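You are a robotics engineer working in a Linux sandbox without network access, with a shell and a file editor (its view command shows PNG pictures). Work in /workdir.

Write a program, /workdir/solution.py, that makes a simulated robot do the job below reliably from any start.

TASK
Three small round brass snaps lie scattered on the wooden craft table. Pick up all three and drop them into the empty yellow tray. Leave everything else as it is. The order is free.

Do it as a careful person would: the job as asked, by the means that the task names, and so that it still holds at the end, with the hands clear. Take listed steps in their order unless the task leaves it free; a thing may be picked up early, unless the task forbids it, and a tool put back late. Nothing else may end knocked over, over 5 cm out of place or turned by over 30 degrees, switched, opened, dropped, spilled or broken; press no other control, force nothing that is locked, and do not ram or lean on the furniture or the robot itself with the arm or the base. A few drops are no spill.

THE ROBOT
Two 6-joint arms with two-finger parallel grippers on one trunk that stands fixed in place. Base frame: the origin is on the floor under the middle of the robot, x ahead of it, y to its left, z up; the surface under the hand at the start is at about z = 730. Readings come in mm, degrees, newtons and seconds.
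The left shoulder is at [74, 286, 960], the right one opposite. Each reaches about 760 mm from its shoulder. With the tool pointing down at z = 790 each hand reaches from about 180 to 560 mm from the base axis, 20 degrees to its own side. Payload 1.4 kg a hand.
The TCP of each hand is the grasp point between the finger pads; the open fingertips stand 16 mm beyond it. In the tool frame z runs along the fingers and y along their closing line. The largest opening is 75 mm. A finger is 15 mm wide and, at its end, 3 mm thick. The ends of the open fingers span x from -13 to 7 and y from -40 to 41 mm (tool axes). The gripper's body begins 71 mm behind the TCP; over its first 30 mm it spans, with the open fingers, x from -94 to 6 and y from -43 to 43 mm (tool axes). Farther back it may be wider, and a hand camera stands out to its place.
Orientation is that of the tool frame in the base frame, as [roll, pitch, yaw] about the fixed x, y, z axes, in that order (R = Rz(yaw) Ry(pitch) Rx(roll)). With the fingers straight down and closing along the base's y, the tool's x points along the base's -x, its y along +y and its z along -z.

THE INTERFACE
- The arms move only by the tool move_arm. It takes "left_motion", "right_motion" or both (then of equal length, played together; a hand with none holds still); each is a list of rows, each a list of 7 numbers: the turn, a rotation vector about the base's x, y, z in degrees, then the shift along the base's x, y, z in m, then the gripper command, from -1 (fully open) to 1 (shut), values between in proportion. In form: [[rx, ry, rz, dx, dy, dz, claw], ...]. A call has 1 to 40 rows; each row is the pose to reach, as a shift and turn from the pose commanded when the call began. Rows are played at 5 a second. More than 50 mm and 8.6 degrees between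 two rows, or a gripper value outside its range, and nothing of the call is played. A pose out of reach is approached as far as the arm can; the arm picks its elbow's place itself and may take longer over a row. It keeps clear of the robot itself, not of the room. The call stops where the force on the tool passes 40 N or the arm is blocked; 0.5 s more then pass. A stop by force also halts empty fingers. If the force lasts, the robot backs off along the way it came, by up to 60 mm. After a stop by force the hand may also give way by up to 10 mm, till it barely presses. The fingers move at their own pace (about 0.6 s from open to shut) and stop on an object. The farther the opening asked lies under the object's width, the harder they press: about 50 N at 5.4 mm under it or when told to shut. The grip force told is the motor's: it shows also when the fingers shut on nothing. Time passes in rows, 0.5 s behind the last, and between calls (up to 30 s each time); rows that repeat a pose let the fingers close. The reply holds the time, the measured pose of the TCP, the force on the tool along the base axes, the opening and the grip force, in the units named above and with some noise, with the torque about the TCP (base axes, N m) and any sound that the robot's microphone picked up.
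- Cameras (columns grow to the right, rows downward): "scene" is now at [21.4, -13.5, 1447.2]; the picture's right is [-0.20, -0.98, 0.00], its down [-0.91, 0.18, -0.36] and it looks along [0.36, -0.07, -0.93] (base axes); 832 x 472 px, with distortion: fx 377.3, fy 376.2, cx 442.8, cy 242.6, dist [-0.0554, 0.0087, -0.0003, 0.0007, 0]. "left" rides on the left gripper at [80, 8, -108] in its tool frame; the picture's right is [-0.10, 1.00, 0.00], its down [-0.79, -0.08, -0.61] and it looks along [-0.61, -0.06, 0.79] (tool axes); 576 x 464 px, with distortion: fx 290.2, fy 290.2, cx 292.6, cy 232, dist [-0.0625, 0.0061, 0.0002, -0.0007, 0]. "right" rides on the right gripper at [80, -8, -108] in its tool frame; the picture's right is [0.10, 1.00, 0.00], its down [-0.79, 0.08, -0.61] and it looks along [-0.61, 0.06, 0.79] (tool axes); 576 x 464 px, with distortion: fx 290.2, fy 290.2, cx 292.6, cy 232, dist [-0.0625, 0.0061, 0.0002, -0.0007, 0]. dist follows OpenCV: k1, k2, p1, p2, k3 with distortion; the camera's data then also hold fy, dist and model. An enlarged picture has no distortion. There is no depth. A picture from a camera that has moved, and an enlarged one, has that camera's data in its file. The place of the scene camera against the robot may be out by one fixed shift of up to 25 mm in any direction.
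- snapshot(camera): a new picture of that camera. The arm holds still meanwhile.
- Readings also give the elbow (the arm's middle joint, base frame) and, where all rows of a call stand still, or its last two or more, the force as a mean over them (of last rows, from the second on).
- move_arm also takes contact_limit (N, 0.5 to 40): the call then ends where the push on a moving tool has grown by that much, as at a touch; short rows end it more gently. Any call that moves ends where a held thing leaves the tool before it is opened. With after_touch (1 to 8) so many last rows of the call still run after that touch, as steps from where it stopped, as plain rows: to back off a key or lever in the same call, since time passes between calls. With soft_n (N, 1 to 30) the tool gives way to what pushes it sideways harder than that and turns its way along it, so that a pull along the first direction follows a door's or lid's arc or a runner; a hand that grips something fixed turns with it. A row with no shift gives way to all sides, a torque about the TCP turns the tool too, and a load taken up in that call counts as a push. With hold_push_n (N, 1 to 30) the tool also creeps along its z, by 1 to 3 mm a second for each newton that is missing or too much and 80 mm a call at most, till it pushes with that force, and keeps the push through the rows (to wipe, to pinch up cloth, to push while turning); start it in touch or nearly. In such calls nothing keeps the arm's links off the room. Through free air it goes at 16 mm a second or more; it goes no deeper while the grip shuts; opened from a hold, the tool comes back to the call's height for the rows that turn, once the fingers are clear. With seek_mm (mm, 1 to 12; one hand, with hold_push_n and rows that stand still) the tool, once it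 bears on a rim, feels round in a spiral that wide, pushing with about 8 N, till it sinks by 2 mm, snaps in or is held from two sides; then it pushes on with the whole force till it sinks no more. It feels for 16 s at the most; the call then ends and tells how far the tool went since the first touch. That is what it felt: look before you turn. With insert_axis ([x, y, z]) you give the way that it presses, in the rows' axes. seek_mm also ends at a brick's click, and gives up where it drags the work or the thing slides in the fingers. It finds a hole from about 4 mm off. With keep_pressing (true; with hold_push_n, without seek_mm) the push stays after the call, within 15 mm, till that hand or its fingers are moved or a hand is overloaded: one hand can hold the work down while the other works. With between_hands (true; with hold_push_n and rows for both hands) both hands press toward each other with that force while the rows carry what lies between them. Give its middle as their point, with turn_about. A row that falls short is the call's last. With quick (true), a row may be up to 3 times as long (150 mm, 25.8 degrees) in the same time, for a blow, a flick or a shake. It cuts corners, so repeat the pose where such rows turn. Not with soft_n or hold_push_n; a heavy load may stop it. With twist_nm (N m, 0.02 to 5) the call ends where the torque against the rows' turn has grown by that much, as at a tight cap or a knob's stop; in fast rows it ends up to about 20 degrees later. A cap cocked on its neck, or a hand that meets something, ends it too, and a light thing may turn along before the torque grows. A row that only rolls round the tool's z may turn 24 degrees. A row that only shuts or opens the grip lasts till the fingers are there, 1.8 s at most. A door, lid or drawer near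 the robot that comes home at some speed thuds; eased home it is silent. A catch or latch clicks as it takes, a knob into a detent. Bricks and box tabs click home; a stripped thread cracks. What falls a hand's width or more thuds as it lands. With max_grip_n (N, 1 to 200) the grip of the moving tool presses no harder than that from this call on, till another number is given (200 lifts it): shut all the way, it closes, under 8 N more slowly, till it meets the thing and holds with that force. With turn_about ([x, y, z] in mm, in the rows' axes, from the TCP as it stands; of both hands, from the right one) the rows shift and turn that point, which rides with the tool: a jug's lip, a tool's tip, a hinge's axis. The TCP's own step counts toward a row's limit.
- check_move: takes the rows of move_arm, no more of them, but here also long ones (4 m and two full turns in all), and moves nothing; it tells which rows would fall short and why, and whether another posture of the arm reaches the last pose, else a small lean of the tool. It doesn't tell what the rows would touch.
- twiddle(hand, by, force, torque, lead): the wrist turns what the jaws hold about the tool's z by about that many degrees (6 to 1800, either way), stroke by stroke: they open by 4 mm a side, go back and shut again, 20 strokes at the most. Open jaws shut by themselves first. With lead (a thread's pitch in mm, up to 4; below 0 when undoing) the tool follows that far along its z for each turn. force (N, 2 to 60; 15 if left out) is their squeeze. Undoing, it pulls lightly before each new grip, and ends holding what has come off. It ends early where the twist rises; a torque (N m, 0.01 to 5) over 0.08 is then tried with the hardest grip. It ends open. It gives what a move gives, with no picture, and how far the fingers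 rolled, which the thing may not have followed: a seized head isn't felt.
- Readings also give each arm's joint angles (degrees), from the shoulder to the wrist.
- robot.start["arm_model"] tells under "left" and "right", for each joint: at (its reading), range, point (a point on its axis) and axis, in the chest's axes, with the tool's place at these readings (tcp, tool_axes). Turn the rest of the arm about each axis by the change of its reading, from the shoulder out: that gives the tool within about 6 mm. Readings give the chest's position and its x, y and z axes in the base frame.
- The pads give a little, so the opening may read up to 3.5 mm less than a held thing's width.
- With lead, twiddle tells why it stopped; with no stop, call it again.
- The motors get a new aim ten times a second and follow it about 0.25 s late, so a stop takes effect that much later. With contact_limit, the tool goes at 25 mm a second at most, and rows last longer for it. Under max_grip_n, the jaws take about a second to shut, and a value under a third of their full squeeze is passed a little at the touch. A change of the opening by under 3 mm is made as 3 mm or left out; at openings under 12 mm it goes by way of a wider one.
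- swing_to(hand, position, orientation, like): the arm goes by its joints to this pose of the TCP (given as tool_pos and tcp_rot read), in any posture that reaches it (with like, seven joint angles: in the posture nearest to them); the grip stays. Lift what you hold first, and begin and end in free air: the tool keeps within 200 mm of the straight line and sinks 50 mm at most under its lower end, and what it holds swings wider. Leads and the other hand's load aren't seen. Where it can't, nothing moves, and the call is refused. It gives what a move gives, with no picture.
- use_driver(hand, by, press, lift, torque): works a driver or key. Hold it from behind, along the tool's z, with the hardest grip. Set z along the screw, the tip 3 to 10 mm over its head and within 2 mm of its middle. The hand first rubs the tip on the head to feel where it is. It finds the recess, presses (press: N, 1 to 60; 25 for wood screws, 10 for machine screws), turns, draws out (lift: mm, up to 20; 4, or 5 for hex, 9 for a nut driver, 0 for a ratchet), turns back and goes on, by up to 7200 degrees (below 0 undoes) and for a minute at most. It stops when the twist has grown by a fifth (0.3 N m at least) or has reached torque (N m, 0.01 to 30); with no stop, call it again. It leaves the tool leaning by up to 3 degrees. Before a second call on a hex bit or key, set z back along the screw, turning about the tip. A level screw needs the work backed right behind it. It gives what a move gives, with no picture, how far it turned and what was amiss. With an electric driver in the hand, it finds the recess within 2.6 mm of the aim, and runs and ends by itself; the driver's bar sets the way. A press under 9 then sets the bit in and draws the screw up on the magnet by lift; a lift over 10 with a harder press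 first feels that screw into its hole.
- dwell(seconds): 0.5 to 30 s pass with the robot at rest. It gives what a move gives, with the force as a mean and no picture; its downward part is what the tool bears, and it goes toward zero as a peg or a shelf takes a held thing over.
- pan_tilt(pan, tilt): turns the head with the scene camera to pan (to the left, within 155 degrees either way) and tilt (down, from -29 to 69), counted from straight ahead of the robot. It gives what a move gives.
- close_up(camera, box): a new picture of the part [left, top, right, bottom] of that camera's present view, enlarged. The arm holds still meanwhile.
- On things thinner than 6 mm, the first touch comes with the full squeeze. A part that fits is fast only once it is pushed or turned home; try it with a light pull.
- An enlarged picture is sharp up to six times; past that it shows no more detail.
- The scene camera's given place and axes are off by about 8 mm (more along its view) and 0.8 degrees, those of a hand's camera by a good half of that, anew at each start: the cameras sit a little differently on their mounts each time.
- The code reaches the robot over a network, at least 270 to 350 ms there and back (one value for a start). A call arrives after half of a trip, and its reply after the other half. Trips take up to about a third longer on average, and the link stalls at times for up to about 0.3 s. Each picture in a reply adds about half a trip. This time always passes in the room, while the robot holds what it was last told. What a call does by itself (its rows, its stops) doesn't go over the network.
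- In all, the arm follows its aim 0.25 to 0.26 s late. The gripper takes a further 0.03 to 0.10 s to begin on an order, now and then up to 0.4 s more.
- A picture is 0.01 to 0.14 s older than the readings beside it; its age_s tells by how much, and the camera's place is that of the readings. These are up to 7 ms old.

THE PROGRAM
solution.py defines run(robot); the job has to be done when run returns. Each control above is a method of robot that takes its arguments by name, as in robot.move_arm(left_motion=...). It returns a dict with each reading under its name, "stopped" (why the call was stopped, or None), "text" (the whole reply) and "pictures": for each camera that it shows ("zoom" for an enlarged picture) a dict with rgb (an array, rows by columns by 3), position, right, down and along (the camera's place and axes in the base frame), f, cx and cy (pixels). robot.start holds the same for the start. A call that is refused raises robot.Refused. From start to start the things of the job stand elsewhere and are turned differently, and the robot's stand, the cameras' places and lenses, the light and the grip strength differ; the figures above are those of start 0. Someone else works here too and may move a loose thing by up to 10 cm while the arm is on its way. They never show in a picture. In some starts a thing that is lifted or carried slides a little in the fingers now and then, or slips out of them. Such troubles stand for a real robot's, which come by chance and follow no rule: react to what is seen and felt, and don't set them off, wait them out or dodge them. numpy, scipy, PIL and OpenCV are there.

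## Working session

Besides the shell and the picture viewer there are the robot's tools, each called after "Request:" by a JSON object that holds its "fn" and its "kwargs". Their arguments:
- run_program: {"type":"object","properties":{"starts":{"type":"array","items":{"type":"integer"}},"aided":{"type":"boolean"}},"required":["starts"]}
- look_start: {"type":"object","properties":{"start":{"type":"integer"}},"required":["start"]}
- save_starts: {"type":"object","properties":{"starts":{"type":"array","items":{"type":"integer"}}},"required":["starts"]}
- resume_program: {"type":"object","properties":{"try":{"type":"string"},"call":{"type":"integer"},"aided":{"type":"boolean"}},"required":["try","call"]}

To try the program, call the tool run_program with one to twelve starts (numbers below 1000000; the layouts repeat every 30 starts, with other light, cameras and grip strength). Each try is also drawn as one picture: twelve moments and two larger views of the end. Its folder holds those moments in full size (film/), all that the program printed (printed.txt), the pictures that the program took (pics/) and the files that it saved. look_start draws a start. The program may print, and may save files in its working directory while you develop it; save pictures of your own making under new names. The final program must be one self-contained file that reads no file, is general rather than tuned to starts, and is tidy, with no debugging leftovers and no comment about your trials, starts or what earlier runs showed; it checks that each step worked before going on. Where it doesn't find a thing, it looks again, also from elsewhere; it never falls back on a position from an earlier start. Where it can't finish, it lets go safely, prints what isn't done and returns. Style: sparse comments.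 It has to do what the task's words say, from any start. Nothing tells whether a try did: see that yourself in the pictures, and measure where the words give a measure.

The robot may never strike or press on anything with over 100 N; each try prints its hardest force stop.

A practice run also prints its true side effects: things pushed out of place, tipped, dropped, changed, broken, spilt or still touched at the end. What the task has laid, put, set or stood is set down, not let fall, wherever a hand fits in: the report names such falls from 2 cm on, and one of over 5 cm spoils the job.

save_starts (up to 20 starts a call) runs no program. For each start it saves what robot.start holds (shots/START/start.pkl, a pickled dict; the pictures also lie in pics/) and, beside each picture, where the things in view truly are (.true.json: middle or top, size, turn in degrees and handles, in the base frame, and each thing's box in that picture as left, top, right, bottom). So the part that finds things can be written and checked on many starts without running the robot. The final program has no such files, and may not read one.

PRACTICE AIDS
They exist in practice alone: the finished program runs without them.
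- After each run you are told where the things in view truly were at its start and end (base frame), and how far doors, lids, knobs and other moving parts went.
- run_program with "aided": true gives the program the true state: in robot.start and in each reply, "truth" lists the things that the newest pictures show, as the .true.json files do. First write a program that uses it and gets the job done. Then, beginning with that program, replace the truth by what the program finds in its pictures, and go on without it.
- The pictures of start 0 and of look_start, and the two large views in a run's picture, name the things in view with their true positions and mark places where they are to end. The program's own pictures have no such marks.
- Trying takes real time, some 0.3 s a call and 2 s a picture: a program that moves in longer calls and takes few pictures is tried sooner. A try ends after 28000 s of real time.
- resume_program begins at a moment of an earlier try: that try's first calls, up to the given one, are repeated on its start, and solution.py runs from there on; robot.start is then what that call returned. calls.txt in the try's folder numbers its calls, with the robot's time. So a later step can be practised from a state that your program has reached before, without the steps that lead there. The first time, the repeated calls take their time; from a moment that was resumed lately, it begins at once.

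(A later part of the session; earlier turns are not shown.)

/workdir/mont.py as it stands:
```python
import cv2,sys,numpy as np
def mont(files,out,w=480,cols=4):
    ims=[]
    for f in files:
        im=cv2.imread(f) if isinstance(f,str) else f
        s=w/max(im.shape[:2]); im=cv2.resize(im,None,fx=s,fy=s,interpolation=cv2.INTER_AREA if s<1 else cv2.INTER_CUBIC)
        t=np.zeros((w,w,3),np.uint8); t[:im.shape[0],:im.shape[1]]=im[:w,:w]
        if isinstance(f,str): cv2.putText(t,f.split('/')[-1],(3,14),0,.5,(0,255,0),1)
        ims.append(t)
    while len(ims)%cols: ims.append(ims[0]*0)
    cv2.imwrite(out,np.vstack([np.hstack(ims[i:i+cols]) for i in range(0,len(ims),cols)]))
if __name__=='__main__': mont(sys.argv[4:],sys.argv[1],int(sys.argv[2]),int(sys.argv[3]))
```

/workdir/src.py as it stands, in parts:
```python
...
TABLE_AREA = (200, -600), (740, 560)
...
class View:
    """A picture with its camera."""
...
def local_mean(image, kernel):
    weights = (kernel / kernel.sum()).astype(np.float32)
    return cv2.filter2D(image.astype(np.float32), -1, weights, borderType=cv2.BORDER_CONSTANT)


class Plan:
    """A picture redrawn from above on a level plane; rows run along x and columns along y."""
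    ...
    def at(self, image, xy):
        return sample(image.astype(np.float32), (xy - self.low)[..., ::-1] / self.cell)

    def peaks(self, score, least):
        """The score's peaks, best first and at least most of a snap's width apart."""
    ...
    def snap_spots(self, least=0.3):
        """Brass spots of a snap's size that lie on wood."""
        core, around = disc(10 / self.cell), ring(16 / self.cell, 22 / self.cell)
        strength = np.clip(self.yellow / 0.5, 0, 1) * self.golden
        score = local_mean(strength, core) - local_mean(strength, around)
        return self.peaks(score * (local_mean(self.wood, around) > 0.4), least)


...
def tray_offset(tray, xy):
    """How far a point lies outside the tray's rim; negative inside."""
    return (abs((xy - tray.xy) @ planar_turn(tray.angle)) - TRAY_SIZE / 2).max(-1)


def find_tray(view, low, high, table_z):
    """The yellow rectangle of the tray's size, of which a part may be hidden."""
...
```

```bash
        #D print('   sight', height, hand.pos, seen, top, round(agreement, 2), 'slant', Rotation.from_matrix(hand.slant).as_rotvec(degrees=True)[:2], 'shift', hand.camera_shifts[-1:], len(hand.camera_shifts))
    hand.table_z = top[2] - SNAP_H
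    hand.scene_offset = top[:2] - grasp.xy
    return top - SNAP_H * UP


def touch_down(hand, grasp, foot):
    """Rest the fingertips on the table on both sides of the snap."""
    rot, pinch = tool_rotation(grasp.heading, grasp.tilt), pinch_point(grasp.tilt)
    lead = np.zeros(3)
    for _ in range(4):
        hand.bring(pinch, foot + lead + 9 * UP, rot, step=6)
        before = hand.point(pinch)
        #D print('   low', (before - foot)[:2] @ planar_turn(grasp.heading), (before - foot)[2])
        hand.nudge(foot + lead - PRESS * UP - before, step=5)
        depth = before[2] - foot[2] + PRESS
        if before[2] - hand.point(pinch)[2] > depth - 3:
            hand.nudge(-6 * UP, step=3)
        error = hand.point(pinch) - foot
        along, across = error[:2] @ planar_turn(grasp.heading)
        #D print('   touch', np.array([along, across, error[2]]), hand.readings[hand.side + '_contact_force'], Rotation.from_matrix(hand.slant @ hand.rot @ rot.T).as_rotvec(degrees=True))
        if error[2] > 8:
            raise Setback("the fingers met something above the table")
        if abs(along) < 2.2 and abs(across) < 4.5:
            return
        lead[:2] -= 0.6 * error[:2]
        hand.rise(20)
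    raise Setback("the fingers do not settle beside the snap")


def pick(grasp, snaps):
    hand = grasp.hand
    touch_down(hand, grasp, approach(hand, grasp, snaps))
    hand.grip(0)
    #D print('   shut', hand.opening, hand.readings[hand.side + '_finger_force'])
    if not hand.holds_snap():
        raise Setback("the fingers shut without the snap")
    hand.rise(CARRY)
    #D print('   lifted', hand.opening, hand.point(pinch_point(grasp.tilt))[2] - hand.table_z)
    #D hand.look(close_on=hand.point(pinch_point(grasp.tilt)))


# ---------------------------------------------------------------- putting into the tray

def slot_in(tray, reference, index):
    """A place on the tray's floor; the reference tells the tray's two ends apart."""
    flip = 180 * round((reference.angle - tray.angle) / 180)
    return tray.xy + planar_turn(tray.angle + flip) @ SLOTS[index % len(SLOTS)]


def deliver(grasp, reference, index):
    hand, pinch = grasp.hand, pinch_point(grasp.tilt)
    tray = Tray(reference.xy + hand.scene_offset, reference.angle)
    for _ in range(6):
        xy = slot_in(tray, reference, index)
        tilt = hand.tray_tilt(xy, grasp.tilt)
        if tilt is None:
            raise Setback("the tray is out of reach")
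        rot = tool_rotation(hand.bearing(xy), tilt)
        hand.bring(pinch, np.r_[xy, hand.table_z + CARRY], rot, step=25)
        if not hand.holds_snap():
            raise Setback("the snap slipped out")
        tray = find_tray(hand.look(), xy - 220, xy + 220, hand.table_z)
        #D print('   over tray', xy, tilt, hand.point(pinch) - np.r_[xy, hand.table_z], tray)
        if tray is None:
            raise Setback("the tray is not under the hand")
        xy = slot_in(tray, reference, index)
        if np.linalg.norm(xy - hand.point(pinch)[:2]) > 15:
            continue
        hand.bring(pinch, np.r_[xy, hand.table_z + TRAY_FLOOR + 2], rot, step=8)
        #D print('   in tray', hand.point(pinch) - np.r_[xy, hand.table_z], hand.opening)
        #D hand.look()
        hand.grip(RELEASE_OPENING)
        hand.rise(HOVER - 10)
        return
    raise Setback("the hand does not settle over the tray")


# ---------------------------------------------------------------- the job

def corners(xy, half, z):
    return [[xy[0] + a * half, xy[1] + b * half, z] for a in (-1, 1) for b in (-1, 1)]


def survey_table(robot):
    view = View(robot.snapshot(camera="scene")["pictures"]["scene"])
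    plan = Plan(view, *TABLE_AREA, TABLE_Z + SNAP_H / 2, cell=1.5)
    tray = find_tray(view, *TABLE_AREA, TABLE_Z)
    snaps = [xy for xy in plan.snap_spots(0.2) if tray is None or tray_offset(tray, xy) > 5]
    inside = []
    if tray is not None:
        zoom = View(robot.close_up(camera="scene", box=view.box(corners(tray.xy, 95, TABLE_Z + 10), 3))["pictures"]["zoom"])
        inside = snaps_in_tray(zoom, tray)
    return Survey(snaps, tray, inside, plan)


def run(robot):
    readings = dict(robot.start)
    hands = [Hand(robot, side, readings) for side in ("left", "right")]
    readings.update(robot.pan_tilt(pan=0, tilt=58))
    delivered, failures = 0, []
    for _ in range(8):
        for hand in hands:
            hand.park()
        survey = survey_table(robot)
        #D print('survey', np.array(survey.snaps).tolist(), survey.tray, len(survey.inside))
        if not survey.snaps:
            break
        grasp = choose_grasp(hands, survey, failures)
        if grasp is None:
            break
        #D print('grasp', grasp.hand.side, grasp.xy, round(grasp.heading - grasp.hand.bearing(grasp.xy)), grasp.tilt)
        try:
            pick(grasp, survey.snaps)
            deliver(grasp, survey.tray, delivered)
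            delivered += 1
        except Setback as trouble:
            print("Trying again:", trouble)
            failures.append(grasp)
            grasp.hand.grip(PICK_OPENING)
    print("delivered", delivered)
E
cat > build.py <<'E'
import sys,re
s=open('src.py').read()
if 'final' in sys.argv:
    s=re.sub(r'(?m)^ *#D .*\n','',s)
else:
    s=s.replace('#D ','')+'''

import pickle, time
np.set_printoptions(precision=1, suppress=True, linewidth=200)
_run = run
class _Log:
    def __init__(s, robot): s.r = robot; s.start = robot.start; s.Refused = robot.Refused; s.log = [('start', {}, robot.start)]
    def __getattr__(s, n):
        def f(**k):
            r = getattr(s.r, n)(**k); s.log.append((n, k, r)); return r
        return f
def run(robot):
    L = _Log(robot)
    try: _run(L)
    finally: pickle.dump(L.log, open('log.pkl', 'wb'))
'''
open('solution.py','w').write(s)
E
python3 build.py; cat > t3.py <<'E'
import pickle,json,time,glob
from src import *
np.set_printoptions(precision=1,suppress=True,linewidth=200)
for i in range(40):
    s=pickle.load(open(f'shots/{i}/start.pkl','rb'));v=View(s['pictures']['scene']);t=time.time()
    T=json.load(open(f'shots/{i}/pics/000_scene.true.json'))['things']
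    P=Plan(v,*TABLE_AREA,732,1.5);sp=P.snap_spots(.2);tr=find_tray(v,*TABLE_AREA,730)
    S=[np.array(x['centre'][:2]) for x in T if x['name']=='brass snap' and 'box' in x];tt=[x for x in T if x['name']=='badge tray'][0]
    print(i,len(S),[ (min((x-q for q in S),key=np.linalg.norm) if S else x).round().tolist() for x in sp], tr and (tr.xy-tt['centre'][:2],(tr.angle-tt['yaw']+90)%180-90),round(time.time()-t,2))
E
python3 t3.py
```

```text
0 2 [[-2.0, -6.0], [-4.0, -6.0], [2.0, 244.0], [84.0, 163.0], [-8.0, 226.0], [-44.0, 145.0], [50.0, 103.0], [-36.0, 170.0], [-236.0, 76.0], [78.0, 144.0]] (array([ -8.5, -12. ]), 6.0) 0.46
1 2 [[-24.0, 22.0], [-24.0, 22.0], [29.0, -122.0], [-106.0, 136.0], [-20.0, 88.0], [-55.0, -71.0], [-190.0, 70.0], [-266.0, 180.0], [-186.0, 31.0], [-208.0, -126.0], [-8.0, -88.0], [-188.0, 2.0], [-262.0, 42.0], [-68.0, 104.0], [-264.0, 98.0], [-267.0, 22.0], [-206.0, -5.0], [-92.0, -113.0], [16.0, 130.0], [-280.0, 146.0], [-234.0, 181.0], [-104.0, -132.0]] (array([-22.5,  26. ]), -4.0) 0.4
2 2 [[-6.0, 9.0], [5.0, 8.0], [-58.0, 144.0], [-91.0, -208.0], [-96.0, 60.0], [-52.0, -118.0], [-228.0, -230.0], [-91.0, -188.0], [50.0, -152.0], [-140.0, -240.0], [-218.0, -210.0], [-13.0, -124.0], [-168.0, 152.0], [-156.0, 177.0], [-205.0, -176.0], [-150.0, -192.0], [-163.0, -33.0], [-127.0, 60.0], [-212.0, -238.0], [16.0, -136.0], [-151.0, -87.0], [-157.0, 126.0]] (array([4.5, 9.5]), -1.0) 0.39
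3 3 [[-16.0, -14.0], [-18.0, -13.0], [-22.0, -16.0], [57.0, 150.0], [-100.0, 146.0], [-33.0, 70.0], [-149.0, -95.0], [-182.0, 148.0], [-90.0, -136.0], [-269.0, 212.0], [-268.0, 246.0], [-269.0, 139.0], [-304.0, 290.0], [-268.0, 283.0], [-107.0, -113.0], [-6.0, 86.0], [-90.0, 117.0], [-288.0, -50.0], [-76.0, 102.0], [-266.0, 94.0], [-269.0, 64.0], [-165.0, 246.0], [-290.0, 175.0]] (array([-17. , -14.5]), -1.0) 0.47
4 2 [[0.0, 7.0], [0.0, 8.0], [-50.0, 142.0], [116.0, 163.0], [52.0, 82.0], [65.0, -105.0], [-222.0, 19.0], [-204.0, 73.0], [86.0, -111.0], [-214.0, 37.0], [98.0, 184.0], [114.0, -128.0], [-130.0, 31.0], [-96.0, -180.0], [-106.0, -8.0], [102.0, 128.0], [-80.0, 15.0]] (array([4.5, 8.5]), -4.0) 0.47
5 1 [[1.0, 15.0], [6.0, -178.0], [8.0, -60.0], [112.0, -182.0], [116.0, -58.0], [-246.0, -183.0], [-180.0, 63.0], [-164.0, 120.0]] (array([ 2.5, 16. ]), -4.0) 0.49
6 2 [[-3.0, 6.0], [-2.0, 7.0], [94.0, 86.0], [33.0, 182.0], [46.0, 274.0], [106.0, 180.0], [68.0, 435.0], [-102.0, 58.0], [-50.0, 488.0], [-51.0, 442.0], [-48.0, 202.0], [-50.0, 328.0], [-93.0, 147.0], [-94.0, 118.0], [158.0, 184.0], [207.0, 178.0], [-70.0, 303.0], [92.0, 123.0], [-57.0, 524.0], [-51.0, 363.0], [-50.0, 411.0], [94.0, 152.0], [-82.0, 441.0]] (array([-14. ,  11.5]), 2.0) 0.51
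7 3 [[-19.0, -13.0], [-20.0, -13.0], [-15.0, -8.0], [71.0, 190.0], [167.0, 161.0], [-178.0, 73.0], [-184.0, -71.0], [185.0, 186.0], [-168.0, 221.0], [-184.0, 31.0], [-178.0, 10.0], [-180.0, -92.0], [-184.0, -130.0], [-201.0, -202.0], [-208.0, -218.0]] None 0.48
8 3 [[9.0, 16.0], [3.0, 4.0], [6.0, 15.0], [-208.0, -177.0], [-75.0, -94.0], [-56.0, 222.0], [-166.0, -62.0], [-244.0, 170.0], [-242.0, -16.0], [-184.0, -110.0], [-194.0, -136.0], [-120.0, -69.0], [-96.0, -78.0], [-80.0, -128.0], [-94.0, -168.0]] (array([8.5, 8.5]), -1.0) 0.48
9 3 [[15.0, 4.0], [15.0, 7.0], [14.0, 6.0], [110.0, 122.0], [-57.0, 121.0], [-4.0, -200.0], [3.0, 46.0], [-188.0, 148.0], [93.0, 163.0], [-120.0, 88.0], [-117.0, 108.0], [-168.0, 206.0], [-266.0, 136.0], [-238.0, 70.0], [-32.0, 78.0], [-232.0, -24.0], [-126.0, 66.0], [-213.0, 97.0], [-198.0, -170.0], [-135.0, 132.0], [-116.0, 187.0], [-32.0, 156.0], [82.0, 92.0], [-206.0, 115.0]] (array([20.5,  9. ]), -2.0) 0.48
10 3 [[-1.0, 12.0], [-4.0, -4.0], [-8.0, 13.0], [-46.0, 242.0], [-51.0, 204.0], [-102.0, 138.0], [-57.0, 142.0], [-64.0, 108.0], [-66.0, 228.0], [-57.0, -116.0], [-112.0, -223.0], [-100.0, -169.0], [-114.0, -258.0], [-57.0, 20.0], [-62.0, 70.0], [-60.0, 184.0], [-68.0, 174.0], [-90.0, -112.0], [2.0, 204.0]] (array([-4. ,  8.5]), 1.0) 0.49
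11 2 [[15.0, 13.0], [14.0, 14.0], [-36.0, 134.0], [-202.0, 132.0], [-88.0, 212.0], [-142.0, 60.0], [-244.0, 187.0], [-304.0, 198.0], [-242.0, 217.0], [-220.0, 168.0], [-52.0, 174.0], [-242.0, 385.0], [-240.0, 450.0], [-332.0, 200.0], [-250.0, 130.0], [-303.0, 457.0], [-326.0, 170.0], [-244.0, 265.0], [-339.0, 139.0], [-340.0, 560.0], [-268.0, 578.0], [-51.0, 115.0], [-243.0, 316.0], [-286.0, 206.0]] (array([20., 14.]), -3.0) 0.48
12 2 [[18.0, 8.0], [19.0, 8.0], [84.0, -140.0], [38.0, 172.0], [98.0, -60.0], [218.0, -58.0], [-44.0, -172.0], [-48.0, 251.0], [-45.0, 82.0], [86.0, -104.0], [-94.0, -85.0], [-39.0, -200.0], [-44.0, 32.0], [-81.0, 89.0], [-104.0, -146.0], [-56.0, -62.0]] (array([19.5,  3. ]), -2.0) 0.48
13 3 [[-12.0, 2.0], [-14.0, -8.0], [87.0, -126.0], [-75.0, -109.0], [42.0, -46.0], [16.0, 141.0], [-142.0, 144.0], [-150.0, 114.0], [-60.0, 166.0], [-141.0, 172.0], [1.0, 160.0], [75.0, -91.0], [-134.0, 174.0], [-144.0, 140.0], [15.0, -50.0], [-158.0, -1.0], [-62.0, -146.0], [-69.0, 92.0], [-174.0, -128.0], [-108.0, 148.0], [-158.0, -52.0]] (array([-16. ,  -4.5]), 1.0) 0.5
14 3 [[-10.0, -10.0], [-3.0, 8.0], [-4.0, 6.0], [2.0, 180.0], [153.0, 135.0], [62.0, -194.0], [28.0, 98.0], [-132.0, 200.0], [-197.0, 67.0], [-154.0, 57.0], [-257.0, 55.0], [-156.0, 93.0], [-192.0, 36.0], [-142.0, 128.0], [-197.0, -168.0], [-6.0, -209.0], [152.0, 170.0], [-192.0, 6.0], [31.0, -197.0], [27.0, 198.0], [-192.0, -107.0], [78.0, 102.0], [4.0, 147.0], [-232.0, -12.0], [-214.0, -143.0]] (array([-12.,   0.]), 2.0) 0.5
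15 3 [[-2.0, -32.0], [0.0, -20.0], [0.0, -16.0], [26.0, 86.0], [-102.0, 60.0], [9.0, 173.0], [-122.0, 146.0], [-222.0, -55.0], [-219.0, -36.0], [-122.0, -54.0], [-104.0, 160.0], [-128.0, -151.0], [10.0, -172.0], [-82.0, 166.0], [-128.0, -4.0], [-20.0, -176.0]] (array([ -5.5, -24.5]), -1.0) 0.49
16 3 [[-2.0, -2.0], [-1.0, -2.0], [2.0, 2.0], [-114.0, -104.0], [-64.0, 118.0], [-8.0, 122.0], [-16.0, -58.0], [-233.0, 290.0], [-278.0, -124.0], [-44.0, -58.0], [-288.0, 273.0], [-282.0, 250.0], [-221.0, -150.0], [-260.0, 198.0], [-220.0, -16.0], [-77.0, -74.0], [22.0, -122.0], [-299.0, -165.0], [-216.0, 171.0], [-218.0, 117.0], [-216.0, 210.0], [30.0, -140.0], [-46.0, 96.0], [-280.0, -142.0], [-220.0, 252.0]] (array([5.5, 2.5]), -1.0) 0.49
17 3 [[18.0, 16.0], [17.0, 16.0], [20.0, 12.0], [130.0, 85.0], [88.0, -182.0], [96.0, -90.0], [-40.0, -79.0], [-92.0, 46.0], [-78.0, 108.0], [-84.0, 78.0], [-206.0, 178.0], [74.0, -79.0], [-26.0, 205.0], [18.0, -74.0], [-204.0, 143.0], [-200.0, 239.0], [-203.0, 220.0], [-221.0, 137.0], [54.0, -76.0], [-209.0, 5.0], [-209.0, 112.0], [-50.0, -115.0], [-0.0, -73.0], [-52.0, -136.0]] (array([24.5, 15. ]), -1.0) 0.42
18 1 [[-3.0, 12.0], [171.0, 122.0], [18.0, 173.0], [45.0, 86.0], [146.0, 210.0], [-164.0, 128.0], [99.0, 44.0], [-154.0, 161.0], [-148.0, 190.0], [-94.0, 473.0], [-93.0, 426.0], [64.0, 191.0], [-104.0, 347.0], [-110.0, 311.0], [-94.0, 538.0], [-98.0, 515.0], [94.0, 202.0], [28.0, 118.0], [-96.0, 392.0]] (array([-7., 10.]), -3.0) 0.38
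19 3 [[4.0, 12.0], [-0.0, 12.0], [5.0, 12.0], [-34.0, 160.0], [22.0, 166.0], [68.0, 74.0], [34.0, 230.0], [-150.0, 156.0], [5.0, 192.0], [90.0, 190.0], [14.0, 116.0], [4.0, 138.0], [-18.0, 189.0]] (array([ 4.5, 14.5]), -2.0) 0.4
20 3 [[-6.0, 2.0], [-8.0, 0.0], [-12.0, -8.0], [-90.0, -52.0], [-34.0, -125.0], [-122.0, 204.0], [-66.0, 136.0], [-196.0, 97.0], [-260.0, 82.0], [-264.0, 14.0], [-184.0, 138.0], [-50.0, -92.0], [-184.0, 178.0], [-268.0, 50.0], [-93.0, 158.0], [-54.0, -150.0], [-272.0, -112.0], [-64.0, -72.0], [-262.0, -32.0], [-280.0, -84.0]] (array([-4.5, -0.5]), -3.0) 0.38
21 3 [[-16.0, 12.0], [-15.0, 4.0], [-20.0, 10.0], [-54.0, 92.0], [-63.0, 17.0], [-105.0, -170.0], [-32.0, 131.0], [-240.0, 144.0], [-219.0, 83.0], [-51.0, 146.0], [-40.0, 132.0], [-262.0, -22.0], [-32.0, 162.0], [-80.0, 155.0]] (array([-16.,  11.]), 0.0) 0.46
22 2 [[4.0, 9.0], [-8.0, 10.0], [-158.0, 222.0], [4.0, -222.0], [-34.0, 176.0], [-120.0, -172.0], [-148.0, -222.0], [-272.0, -242.0], [-219.0, -2.0], [-14.0, -204.0], [-212.0, 220.0], [-46.0, -189.0], [-222.0, 153.0], [-255.0, -10.0], [-10.0, 213.0], [-69.0, -180.0]] (array([2.5, 8.5]), -1.0) 0.5
23 3 [[-3.0, -2.0], [-2.0, -0.0], [2.0, -0.0], [-80.0, 220.0], [34.0, -167.0], [48.0, 176.0], [-90.0, -119.0], [14.0, -149.0], [-272.0, -107.0], [-282.0, -34.0], [-276.0, 211.0], [-52.0, -124.0], [-8.0, -140.0], [-36.0, -130.0], [-122.0, -174.0], [-290.0, -84.0], [-266.0, 136.0], [-268.0, 26.0], [22.0, -218.0], [-249.0, -41.0]] (array([-9.5,  3.5]), 0.0) 0.48
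24 3 [[4.0, 5.0], [-2.0, -2.0], [0.0, 6.0], [43.0, 126.0], [-151.0, 69.0], [-55.0, -54.0], [-46.0, 66.0], [-132.0, 156.0], [-212.0, 62.0], [-124.0, 80.0], [-125.0, -45.0], [-128.0, 176.0], [-44.0, 176.0], [-172.0, -6.0], [-162.0, -38.0], [-167.0, -90.0], [-146.0, -166.0], [-138.0, 58.0], [-42.0, 138.0]] (array([3.5, 5.5]), -1.0) 0.49
25 3 [[6.0, -8.0], [6.0, -9.0], [8.0, -17.0], [-60.0, 158.0], [72.0, 168.0], [92.0, -95.0], [-38.0, -106.0], [-225.0, 122.0], [-225.0, 146.0], [-166.0, 142.0], [-169.0, 108.0], [-184.0, -30.0], [-174.0, 37.0], [18.0, -92.0], [-169.0, -100.0], [-175.0, -60.0], [58.0, -89.0], [-170.0, 67.0], [-43.0, -170.0], [-166.0, 85.0], [-6.0, -94.0]] (array([  3., -14.]), 1.0) 0.48
26 3 [[-17.0, 16.0], [-24.0, 18.0], [-20.0, 18.0], [-24.0, 108.0], [-124.0, 90.0], [-10.0, -97.0], [-110.0, -120.0], [-248.0, 22.0], [-42.0, -96.0], [-24.0, 148.0], [-74.0, -102.0], [-136.0, 116.0]] (array([-21. ,  16.5]), -2.0) 0.49
27 3 [[2.0, -4.0], [-5.0, -8.0], [-2.0, -4.0], [-24.0, 148.0], [-88.0, -72.0], [-46.0, 42.0], [-140.0, 77.0], [-194.0, 144.0], [-191.0, -21.0], [-152.0, 186.0], [-81.0, 65.0], [-159.0, 48.0], [-166.0, 29.0], [-178.0, -4.0], [-62.0, -19.0]] (array([-4. , -4.5]), 1.0) 0.49
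28 2 [[0.0, 17.0], [-6.0, 8.0], [51.0, 196.0], [-52.0, -199.0], [22.0, -132.0], [-20.0, 132.0], [90.0, -192.0], [-156.0, -163.0], [-109.0, 179.0], [-103.0, -114.0], [-102.0, -212.0], [-158.0, -196.0], [-84.0, 185.0], [72.0, -170.0], [48.0, -146.0], [-175.0, 194.0], [-176.0, -234.0], [-109.0, 210.0], [-10.0, -146.0]] (array([-9. , 12.5]), 2.0) 0.49
29 3 [[2.0, 16.0], [3.0, 8.0], [0.0, 16.0], [-56.0, 123.0], [27.0, -93.0], [128.0, -116.0], [-52.0, 82.0], [-239.0, 32.0], [-214.0, 88.0], [78.0, -90.0], [-184.0, 148.0], [-132.0, 105.0], [-88.0, 38.0], [-82.0, -156.0], [-154.0, 26.0], [-87.0, 165.0], [-128.0, 132.0], [10.0, -153.0], [-220.0, 44.0], [-161.0, 70.0], [20.0, -129.0], [-80.0, 102.0], [-130.0, -123.0], [-96.0, -106.0], [-116.0, -158.0], [-78.0, -62.0], [-122.0, 160.0], [104.0, -98.0], [-78.0, -26.0], [-37.0, 104.0]] (array([ 1.5, 11. ]), 2.0) 0.49
30 3 [[-20.0, 12.0], [-20.0, 6.0], [-20.0, 10.0], [-62.0, 160.0], [34.0, -174.0], [28.0, 118.0], [-58.0, -132.0], [-225.0, 148.0], [-236.0, 80.0], [14.0, -155.0], [-90.0, -182.0], [-16.0, -138.0], [-230.0, 88.0], [-232.0, -11.0], [-236.0, 30.0], [-248.0, -74.0], [60.0, 166.0], [-238.0, -137.0], [-234.0, 146.0], [-284.0, 116.0], [-230.0, 115.0], [45.0, 136.0]] (array([-21.,   8.]), 1.0) 0.49
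31 2 [[-7.0, 20.0], [-12.0, 22.0], [-93.0, 136.0], [41.0, -122.0], [-37.0, -70.0], [-10.0, 88.0], [-252.0, 28.0], [-237.0, 72.0], [-188.0, -28.0], [-193.0, 58.0], [-224.0, -54.0], [-194.0, 115.0], [-177.0, 160.0], [-72.0, -101.0], [-212.0, -142.0], [-193.0, -120.0], [-12.0, -76.0], [-56.0, 104.0], [-240.0, -10.0], [-92.0, -134.0], [12.0, -90.0], [-218.0, -92.0], [28.0, -160.0], [-176.0, 48.0], [-238.0, -24.0]] (array([-20.,  16.]), 1.0) 0.49
32 3 [[-1.0, 2.0], [2.0, 5.0], [-1.0, 4.0], [-58.0, 136.0], [-88.0, -212.0], [-97.0, 52.0], [-52.0, -128.0], [-220.0, -190.0], [-226.0, -213.0], [-205.0, 91.0], [29.0, -152.0], [-85.0, -186.0], [-150.0, 200.0], [-140.0, 82.0], [-19.0, -130.0], [48.0, -160.0], [-192.0, 172.0], [-180.0, 142.0], [-164.0, 32.0], [-79.0, 73.0], [-148.0, 238.0], [2.0, -140.0]] (array([-3. ,  4.5]), -1.0) 0.48
33 3 [[16.0, 16.0], [10.0, 12.0], [15.0, 23.0], [-68.0, 170.0], [-42.0, -136.0], [-107.0, -65.0], [-160.0, 162.0], [-18.0, 105.0], [9.0, 102.0], [-148.0, 204.0], [-53.0, -113.0], [-240.0, 289.0], [-245.0, 248.0], [-244.0, 211.0], [-256.0, 80.0], [-238.0, 160.0], [-70.0, -92.0], [-240.0, 130.0], [-45.0, 132.0], [-147.0, 234.0], [-239.0, 54.0], [-58.0, -158.0], [-269.0, -68.0]] (array([13., 13.]), -1.0) 0.5
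34 2 [[-9.0, 14.0], [102.0, 168.0], [-54.0, 144.0], [-8.0, 12.0], [46.0, 88.0], [96.0, 144.0], [-213.0, 13.0], [-210.0, 34.0]] (array([-8.,  6.]), 1.0) 0.5
35 3 [[-11.0, 8.0], [-12.0, 4.0], [-12.0, 8.0], [-83.0, 94.0], [-4.0, -70.0], [24.0, 90.0], [104.0, -69.0], [-238.0, -87.0], [-178.0, 120.0], [42.0, -58.0], [-233.0, -114.0], [82.0, -60.0], [-196.0, 296.0], [-209.0, 170.0], [-178.0, -20.0], [-214.0, 116.0], [-176.0, 180.0], [-178.0, 273.0], [-173.0, -126.0], [-215.0, 208.0], [-179.0, 243.0], [-215.0, -51.0], [-191.0, 144.0]] (array([-10.,   6.]), -4.0) 0.5
36 3 [[-10.0, 8.0], [-14.0, 6.0], [-12.0, 10.0], [86.0, 87.0], [21.0, 182.0], [34.0, 272.0], [99.0, 178.0], [-102.0, 90.0], [-104.0, 52.0], [-128.0, -172.0], [208.0, 172.0], [-93.0, 126.0], [-125.0, -140.0], [82.0, 110.0], [184.0, 177.0], [152.0, 182.0], [86.0, 136.0]] (array([-16.5,  11.5]), 2.0) 0.51
37 3 [[2.0, -8.0], [2.0, -7.0], [6.0, -5.0], [89.0, 200.0], [190.0, 167.0], [183.0, -208.0], [164.0, -258.0], [-159.0, -66.0], [-158.0, 24.0], [-158.0, -96.0], [-144.0, 208.0], [-158.0, -136.0], [-158.0, 66.0]] (array([ -8. , -24.5]), -90.0) 0.51
38 3 [[0.0, 25.0], [-2.0, 22.0], [-2.0, 24.0], [-219.0, -165.0], [-82.0, -80.0], [-124.0, -196.0], [-174.0, -46.0], [-249.0, 170.0], [-201.0, -114.0], [-194.0, -93.0], [-98.0, -66.0], [-250.0, 2.0], [-132.0, -52.0]] (array([-1.5, 21. ]), -1.0) 0.51
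39 3 [[21.0, -5.0], [14.0, -8.0], [22.0, -6.0], [-51.0, 110.0], [114.0, 112.0], [56.0, 188.0], [12.0, 36.0], [-200.0, 62.0], [-30.0, 136.0], [78.0, 74.0], [18.0, 172.0], [48.0, 52.0], [86.0, 163.0]] (array([20.5, -3.5]), -2.0) 0.49
```

```bash
cd /workdir; python3 - <<'E'
s=open('src.py').read()
s=s.replace('''        score = local_mean(strength, core) - local_mean(strength, around)
        return self.peaks(score * (local_mean(self.wood, around) > 0.4), least)
''','''        score = local_mean(strength, core) - 1.3 * local_mean(strength, around)
        on_wood = local_mean(self.wood, around)
        self.dbg = score, on_wood
        return [xy for xy in self.peaks(score, least) if self.at(on_wood, xy[None]) > 0.45]
''')
open('src.py','w').write(s)
E
cat > t3.py <<'E'
import pickle,json,time,glob
from src import *
from mont import mont
np.set_printoptions(precision=2,suppress=True,linewidth=200)
tp=[];fp=[];ims=[]
for i in range(40):
    s=pickle.load(open(f'shots/{i}/start.pkl','rb'));v=View(s['pictures']['scene']);t=time.time()
    T=json.load(open(f'shots/{i}/pics/000_scene.true.json'))['things']
    P=Plan(v,*TABLE_AREA,732,1.5);sp=P.snap_spots(.2);tr=find_tray(v,*TABLE_AREA,730)
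    S=[np.array(x['centre'][:2]) for x in T if x['name']=='brass snap' and 'box' in x]
    n=0
    for x in sp:
        if tr and tray_offset(tr,x)<5: continue
        f=[P.at(d,x[None])[0] for d in P.dbg]
        if min([np.linalg.norm(x-q) for q in S]+[99])<38: tp.append(f);n+=1
        else:
            fp.append([i,*x,*f]);c=(x-P.low)/1.5;ims.append(cv2.getRectSubPix(P.rgb[...,::-1].astype(np.uint8),(60,60),(c[1],c[0])))
    if n!=len(S):print('miss',i,n,len(S))
tp=np.array(tp);print(np.sort(tp[:,0])[:8],np.sort(tp[:,1])[:8]);fp=np.array(fp);print(len(fp));print(fp[np.argsort(-fp[:,3])][:12])
mont([ims[i] for i in np.argsort(-fp[:,3])][:24],'/tmp/a.png',100,12)
E
python3 t3.py
```

```text
miss 12 1 2
miss 13 2 3
[0.72 0.75 0.77 0.78 0.8  0.82 0.83 0.83] [0.51 0.66 0.7  0.72 0.77 0.81 0.82 0.86]
195
[[   6.    384.5   270.      0.46    0.66]
 [  37.    623.     25.5     0.43    0.55]
 [  35.    588.5  -108.      0.4     0.51]
 [  33.    231.5   -99.      0.39    0.46]
 [  26.    450.5    -7.5     0.39    0.52]
 [  36.    533.    -94.5     0.39    0.5 ]
 [   4.    233.   -114.      0.39    0.5 ]
 [  15.    486.5    16.5     0.39    0.5 ]
 [  13.    557.     40.5     0.38    0.53]
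 [  18.    581.    -87.      0.38    0.5 ]
 [   5.    599.    -99.      0.38    0.51]
 [  29.    266.    -67.5     0.38    0.46]]
```

View /tmp/a.png

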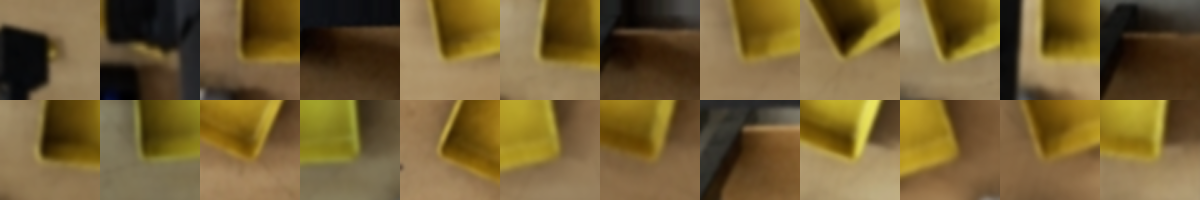

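```bash
cd /workdir; python3 - <<'E'
s=open('src.py').read()
s=s.replace("plan.snap_spots(0.2) if tray is None","plan.snap_spots(0.5) if tray is None")
s=s.replace("        self.dbg = score, on_wood\n","")
open('src.py','w').write(s)
E
python3 build.py
```

```text
(no output)
```

Request:
{"fn": "run_program", "kwargs": {"starts": [0,11]}}

```text
start 0: the program crashed; ended at 194 s after 116 calls; force stops 0; side effects: none; picture: runs/006_start0/film.png
truly, at the start (base frame, mm): brass snap middle [492.0, 209.0, 732.0], turned 62.0 degrees; badge tray middle [466.0, -8.0, 742.0], turned 64.0 degrees; brass snap middle [443.0, -193.0, 732.0], turned -138.0 degrees; brass snap middle [367.0, -366.0, 732.0], turned -154.0 degrees; pin back middle [626.0, -284.0, 736.0], turned 0.0 degrees; pin back middle [625.0, -215.0, 736.0], turned 0.0 degrees; leather tag middle [631.0, -400.0, 731.0], turned 0.0 degrees; pin back tray middle [660.0, -250.0, 740.0], turned -90.0 degrees; leather tag middle [631.0, -455.0, 731.0], turned 4.0 degrees; pin back middle [695.0, -286.0, 736.0], turned 0.0 degrees; leather tag middle [631.0, -510.0, 731.0], turned 8.0 degrees; pin back middle [696.0, -216.0, 736.0], turned 0.0 degrees; plotter pen middle [650.0, -50.0, 763.0], turned 0.0 degrees; pen cup middle [650.0, -50.0, 745.0], turned 0.0 degrees
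truly, at the end (base frame, mm): brass snap middle [492.0, 209.0, 732.0], turned 62.0 degrees; badge tray middle [466.0, -3.0, 742.0], turned 63.0 degrees; brass snap middle [497.0, 32.0, 736.0], turned -118.0 degrees; brass snap middle [462.0, -37.0, 736.0], turned -83.0 degrees; leather tag middle [631.0, -455.0, 731.0], turned 4.0 degrees; leather tag middle [631.0, -510.0, 731.0], turned 8.0 degrees; leather tag middle [631.0, -400.0, 731.0], turned 0.0 degrees; thread cone middle [630.0, 550.0, 762.0], turned 0.0 degrees; full bobbin middle [645.0, 418.0, 740.0], turned 0.0 degrees; empty bobbin middle [645.0, 370.0, 740.0], turned 0.0 degrees; label roll middle [640.0, -680.0, 758.0], turned 0.0 degrees; pin back middle [626.0, -284.0, 736.0], turned 0.0 degrees; empty bobbin middle [646.0, 323.0, 740.0], turned 0.0 degrees; bobbin tray middle [670.0, 370.0, 737.0], turned -90.0 degrees; embroidery hoop middle [450.0, 850.0, 736.0], turned 0.0 degrees; full bobbin middle [697.0, 418.0, 740.0], turned 0.0 degrees
] [-0.2  0.8  0.1]
   low [ 8.7 -0.1] 19.39369084322027
   touch [ 8.7 -0.3  2. ] [3.3, 1.9, 6.3] [ 0.3 -1.6 -0.1]
   low [-4.6 -0.4] 11.290203239354696
   touch [0.5 0.2 2.1] [-2.9, -0.9, 2.8] [ 0.2 -1.1  0. ]
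   shut 21.3 50.0
   lifted 21.1 41.29101421896803
   over tray [482.9  21.5] 20 [ 3.9  0.1 55.8] Tray(xy=array([472.9,  24. ]), angle=70)
   over tray [490.9  44.1] 25 [ 3.7  2.8 48.5] Tray(xy=array([483.4,  24.1]), angle=65)
   in tray [ 1.7  5.9 17. ] 21.1
survey [[492.5, 202.5]] Tray(xy=array([460. ,  -7.5]), angle=60) 0
grasp left [492.5 202.5] 0 0
   sight 68.0 [490.1 217.7 813.8] [489.  217.1 728.1] [492.  215.9 729.5] 0.91 slant [-0.9 -2.3] shift [array([ 3.5, -3.2,  3. ])] 1
   sight 45 [489.4 217.3 784.8] [494.4 213.3 730.3] [496.5 209.6 735.9] 0.93 slant [-5.9 -7.4] shift [array([ 3.5, -3.3,  2.9])] 2
Trying again: the snap has gone from under the hand
survey [[492.5, 202.5]] Tray(xy=array([460. ,  -7.5]), angle=60) 0
grasp left [492.5 202.5] -20 0
Trying again: the snap has gone from under the hand
survey [[492.5, 202.5]] Tray(xy=array([460. ,  -7.5]), angle=60) 0
grasp left [492.5 202.5] 20 0
Trying again: the snap has gone from under the hand
survey [[492.5, 202.5]] Tray(xy=array([460. ,  -7.5]), angle=60) 0
grasp left [492.5 202.5] -40 0
   sight 68.0 [504.3 205.  817.5] [507.2 209.  738.7] [502.7 213.1 736. ] 1.0 slant [-2.3 -3.7] shift [array([ 1.3, -1.3, -0.6])] 6
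   sight 45 [497.4 215.9 787.3] [505.  211.6 740.4] [507.7 210.2 745.9] 1.0 slant [-7.1 -9. ] shift [array([ 3.5, -3.3,  2.9])] 7
Trying again: the snap has gone from under the hand
Traceback (most recent call last):
  File "solution.py", line 640, in run
    try: _run(L)
         ~~~~^^^
  File "solution.py", line 609, in run
    hand.park()
    ~~~~~~~~~^^
  File "solution.py", line 385, in park
    self.command(np.r_[xy, 935.0], tool_rotation(self.bearing(xy), 0), PICK_OPENING, step=45, rest=1)
    ~~~~~~~~~~~~^^^^^^^^^^^^^^^^^^^^^^^^^^^^^^^^^^^^^^^^^^^^^^^^^^^^^^^^^^^^^^^^^^^^^^^^^^^^^^^^^^^^^
  File "solution.py", line 359, in command
    raise Setback(f"the {self.side} arm was stopped: {self.readings['stopped']}")
<run_path>.Setback: the left arm was stopped: stopped in row 16 (left hand): the arm was blocked; the commanded pose is now the measured one

start 11: the program ran to its end; ended at 137 s after 86 calls; force stops 0; side effects: button on the floor; picture: runs/006_start11/film.png
truly, at the start (base frame, mm): brass snap middle [529.0, 256.0, 732.0], turned -87.0 degrees; badge tray middle [490.0, -69.0, 742.0], turned 38.0 degrees; brass snap middle [632.0, -193.0, 732.0], turned -91.0 degrees; brass snap middle [588.0, -275.0, 732.0], turned 170.0 degrees
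truly, at the end (base frame, mm): brass snap middle [-97.0, 252.0, 11.0], turned -134.0 degrees; badge tray middle [490.0, -69.0, 742.0], turned 37.0 degrees; brass snap middle [527.0, -52.0, 736.0], turned -77.0 degrees; brass snap middle [468.0, -95.0, 736.0], turned -168.0 degrees
truly, parts that move: eyelet press ram slides from 0 (shut) to 31 (open) mm: -0 at the start, -0 to -0 on the way, -0 at the end; badge press ram slides from 0 (shut) to 36 (open) mm: -0 at the start, -0 to -0 on the way, -0 at the end; badge press die table slides from 0 (shut) to 100 (open) mm: 0 at the start, 0 to 0 on the way, 0 at the end
  1.8])] 2
   sight 24 [532.3 253.4 779.9] [531.9 253.8 732.6] [531.4 253.8 731.9] 1.0 slant [-0.5  1.3] shift [array([-0.9, -1. ,  1.9])] 3
   low [ 3.4 -0. ] 11.22212163307222
   touch [ 2.1 -0.   1.6] [2.0, 0.3, 5.2] [-0.  -0.4  0. ]
   shut 0.0 43.8
Trying again: the fingers shut without the snap
survey [[644.0, -177.0], [599.0, -258.0]] Tray(xy=array([495., -60.]), angle=40) 0
grasp right [ 599. -258.] 0 20
   sight 68.0 [ 598.9 -267.6  818.7] [ 599.  -273.8  742.1] [ 596.2 -273.4  737.8] 1.0 slant [0.1 4.2] shift [array([-1.7,  0.2, -5.1])] 1
   sight 45 [ 592.  -273.9  785.1] [ 593.3 -273.9  741.4] [ 594.3 -273.9  739.8] 1.0 slant [-0.2  4.7] shift [array([-1.7,  0.2, -5.1])] 1
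   sight 24 [ 590.8 -275.6  775.9] [ 593.  -274.   741.3] [ 593.7 -273.9  740.4] 0.99 slant [-0.1  4.9] shift [array([-2. ,  0. , -4.7])] 2
   low [ 3.3 -1. ] 18.917656257766907
   touch [3.6 0.1 1.7] [0.4, -0.8, 3.4] [ 0.1 -1.5  0.1]
   low [2.6 0.1] 21.03412938805627
   touch [2.5 0.4 2. ] [0.2, 0.0, 3.7] [ 0.2 -1.9 -0.1]
   low [-3.  -0.1] 20.10682956231892
   touch [ 0.5 -0.3  1.4] [-0.6, 0.7, 4.8] [ 0.1 -1.1 -0.1]
   shut 20.7 57.0
   lifted 20.7 41.046686094958204
   over tray [476.9 -99.6] 20 [ 3.5 -0.5 50.3] Tray(xy=array([481.9, -57.1]), angle=35)
   over tray [467.2 -79.6] 20 [ 2.2  0.6 48. ] Tray(xy=array([482.2, -57.1]), angle=35)
   in tray [ 2.4  1.9 13.6] 20.7
survey [[644.0, -178.5]] Tray(xy=array([507.5, -52.5]), angle=35) 0
grasp right [ 644.  -178.5] 0 30
   sight 68.0 [ 633.7 -186.3  824.3] [ 635.9 -183.1  745.2] [ 636.2 -185.4  744.5] 1.0 slant [-1.9  5.1] shift [array([-2. ,  0. , -4.7])] 2
   sight 45 [ 633.6 -185.2  802.9] [ 636.1 -186.9  744.4] [ 636.7 -190.   743.9] 0.97 slant [-5.1  5.1] shift [array([-2. ,  0. , -4.7])] 2
   sight 24 [ 631.6 -189.9  778.1] [ 635.5 -190.6  744.5] [ 636.6 -190.3  743.5] 0.81 slant [-5.4  5.4] shift [array([-2. ,  0. , -4.7])] 2
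   low [-0.3  0.2] 11.395150676401272
   touch [-0.2 -1.2  2.5] [-9.2, 0.0, 6.4] [-0.1  0.2  0.1]
   shut 20.7 56.5
   lifted 20.7 41.77917944727426
   over tray [526.4 -58.2] 30 [ 1.1  0.9 49.4] Tray(xy=array([501.4, -48.2]), angle=40)
   over tray [526.9 -39.7] 30 [ 1.2 -0.7 55.6] Tray(xy=array([509.4, -42.2]), angle=125)
   over tray [503.3 -16. ] 30 [ 5.   1.6 46.4] Tray(xy=array([503.3, -41. ]), angle=25)
   over tray [530.2 -39.5] 30 [-2.5 -0.1 40.6] Tray(xy=array([500.2, -44.5]), angle=30)
   in tray [ 2.5  2.1 10. ] 20.7
survey [] Tray(xy=array([507.5, -52.5]), angle=35) 0
delivered 2
```

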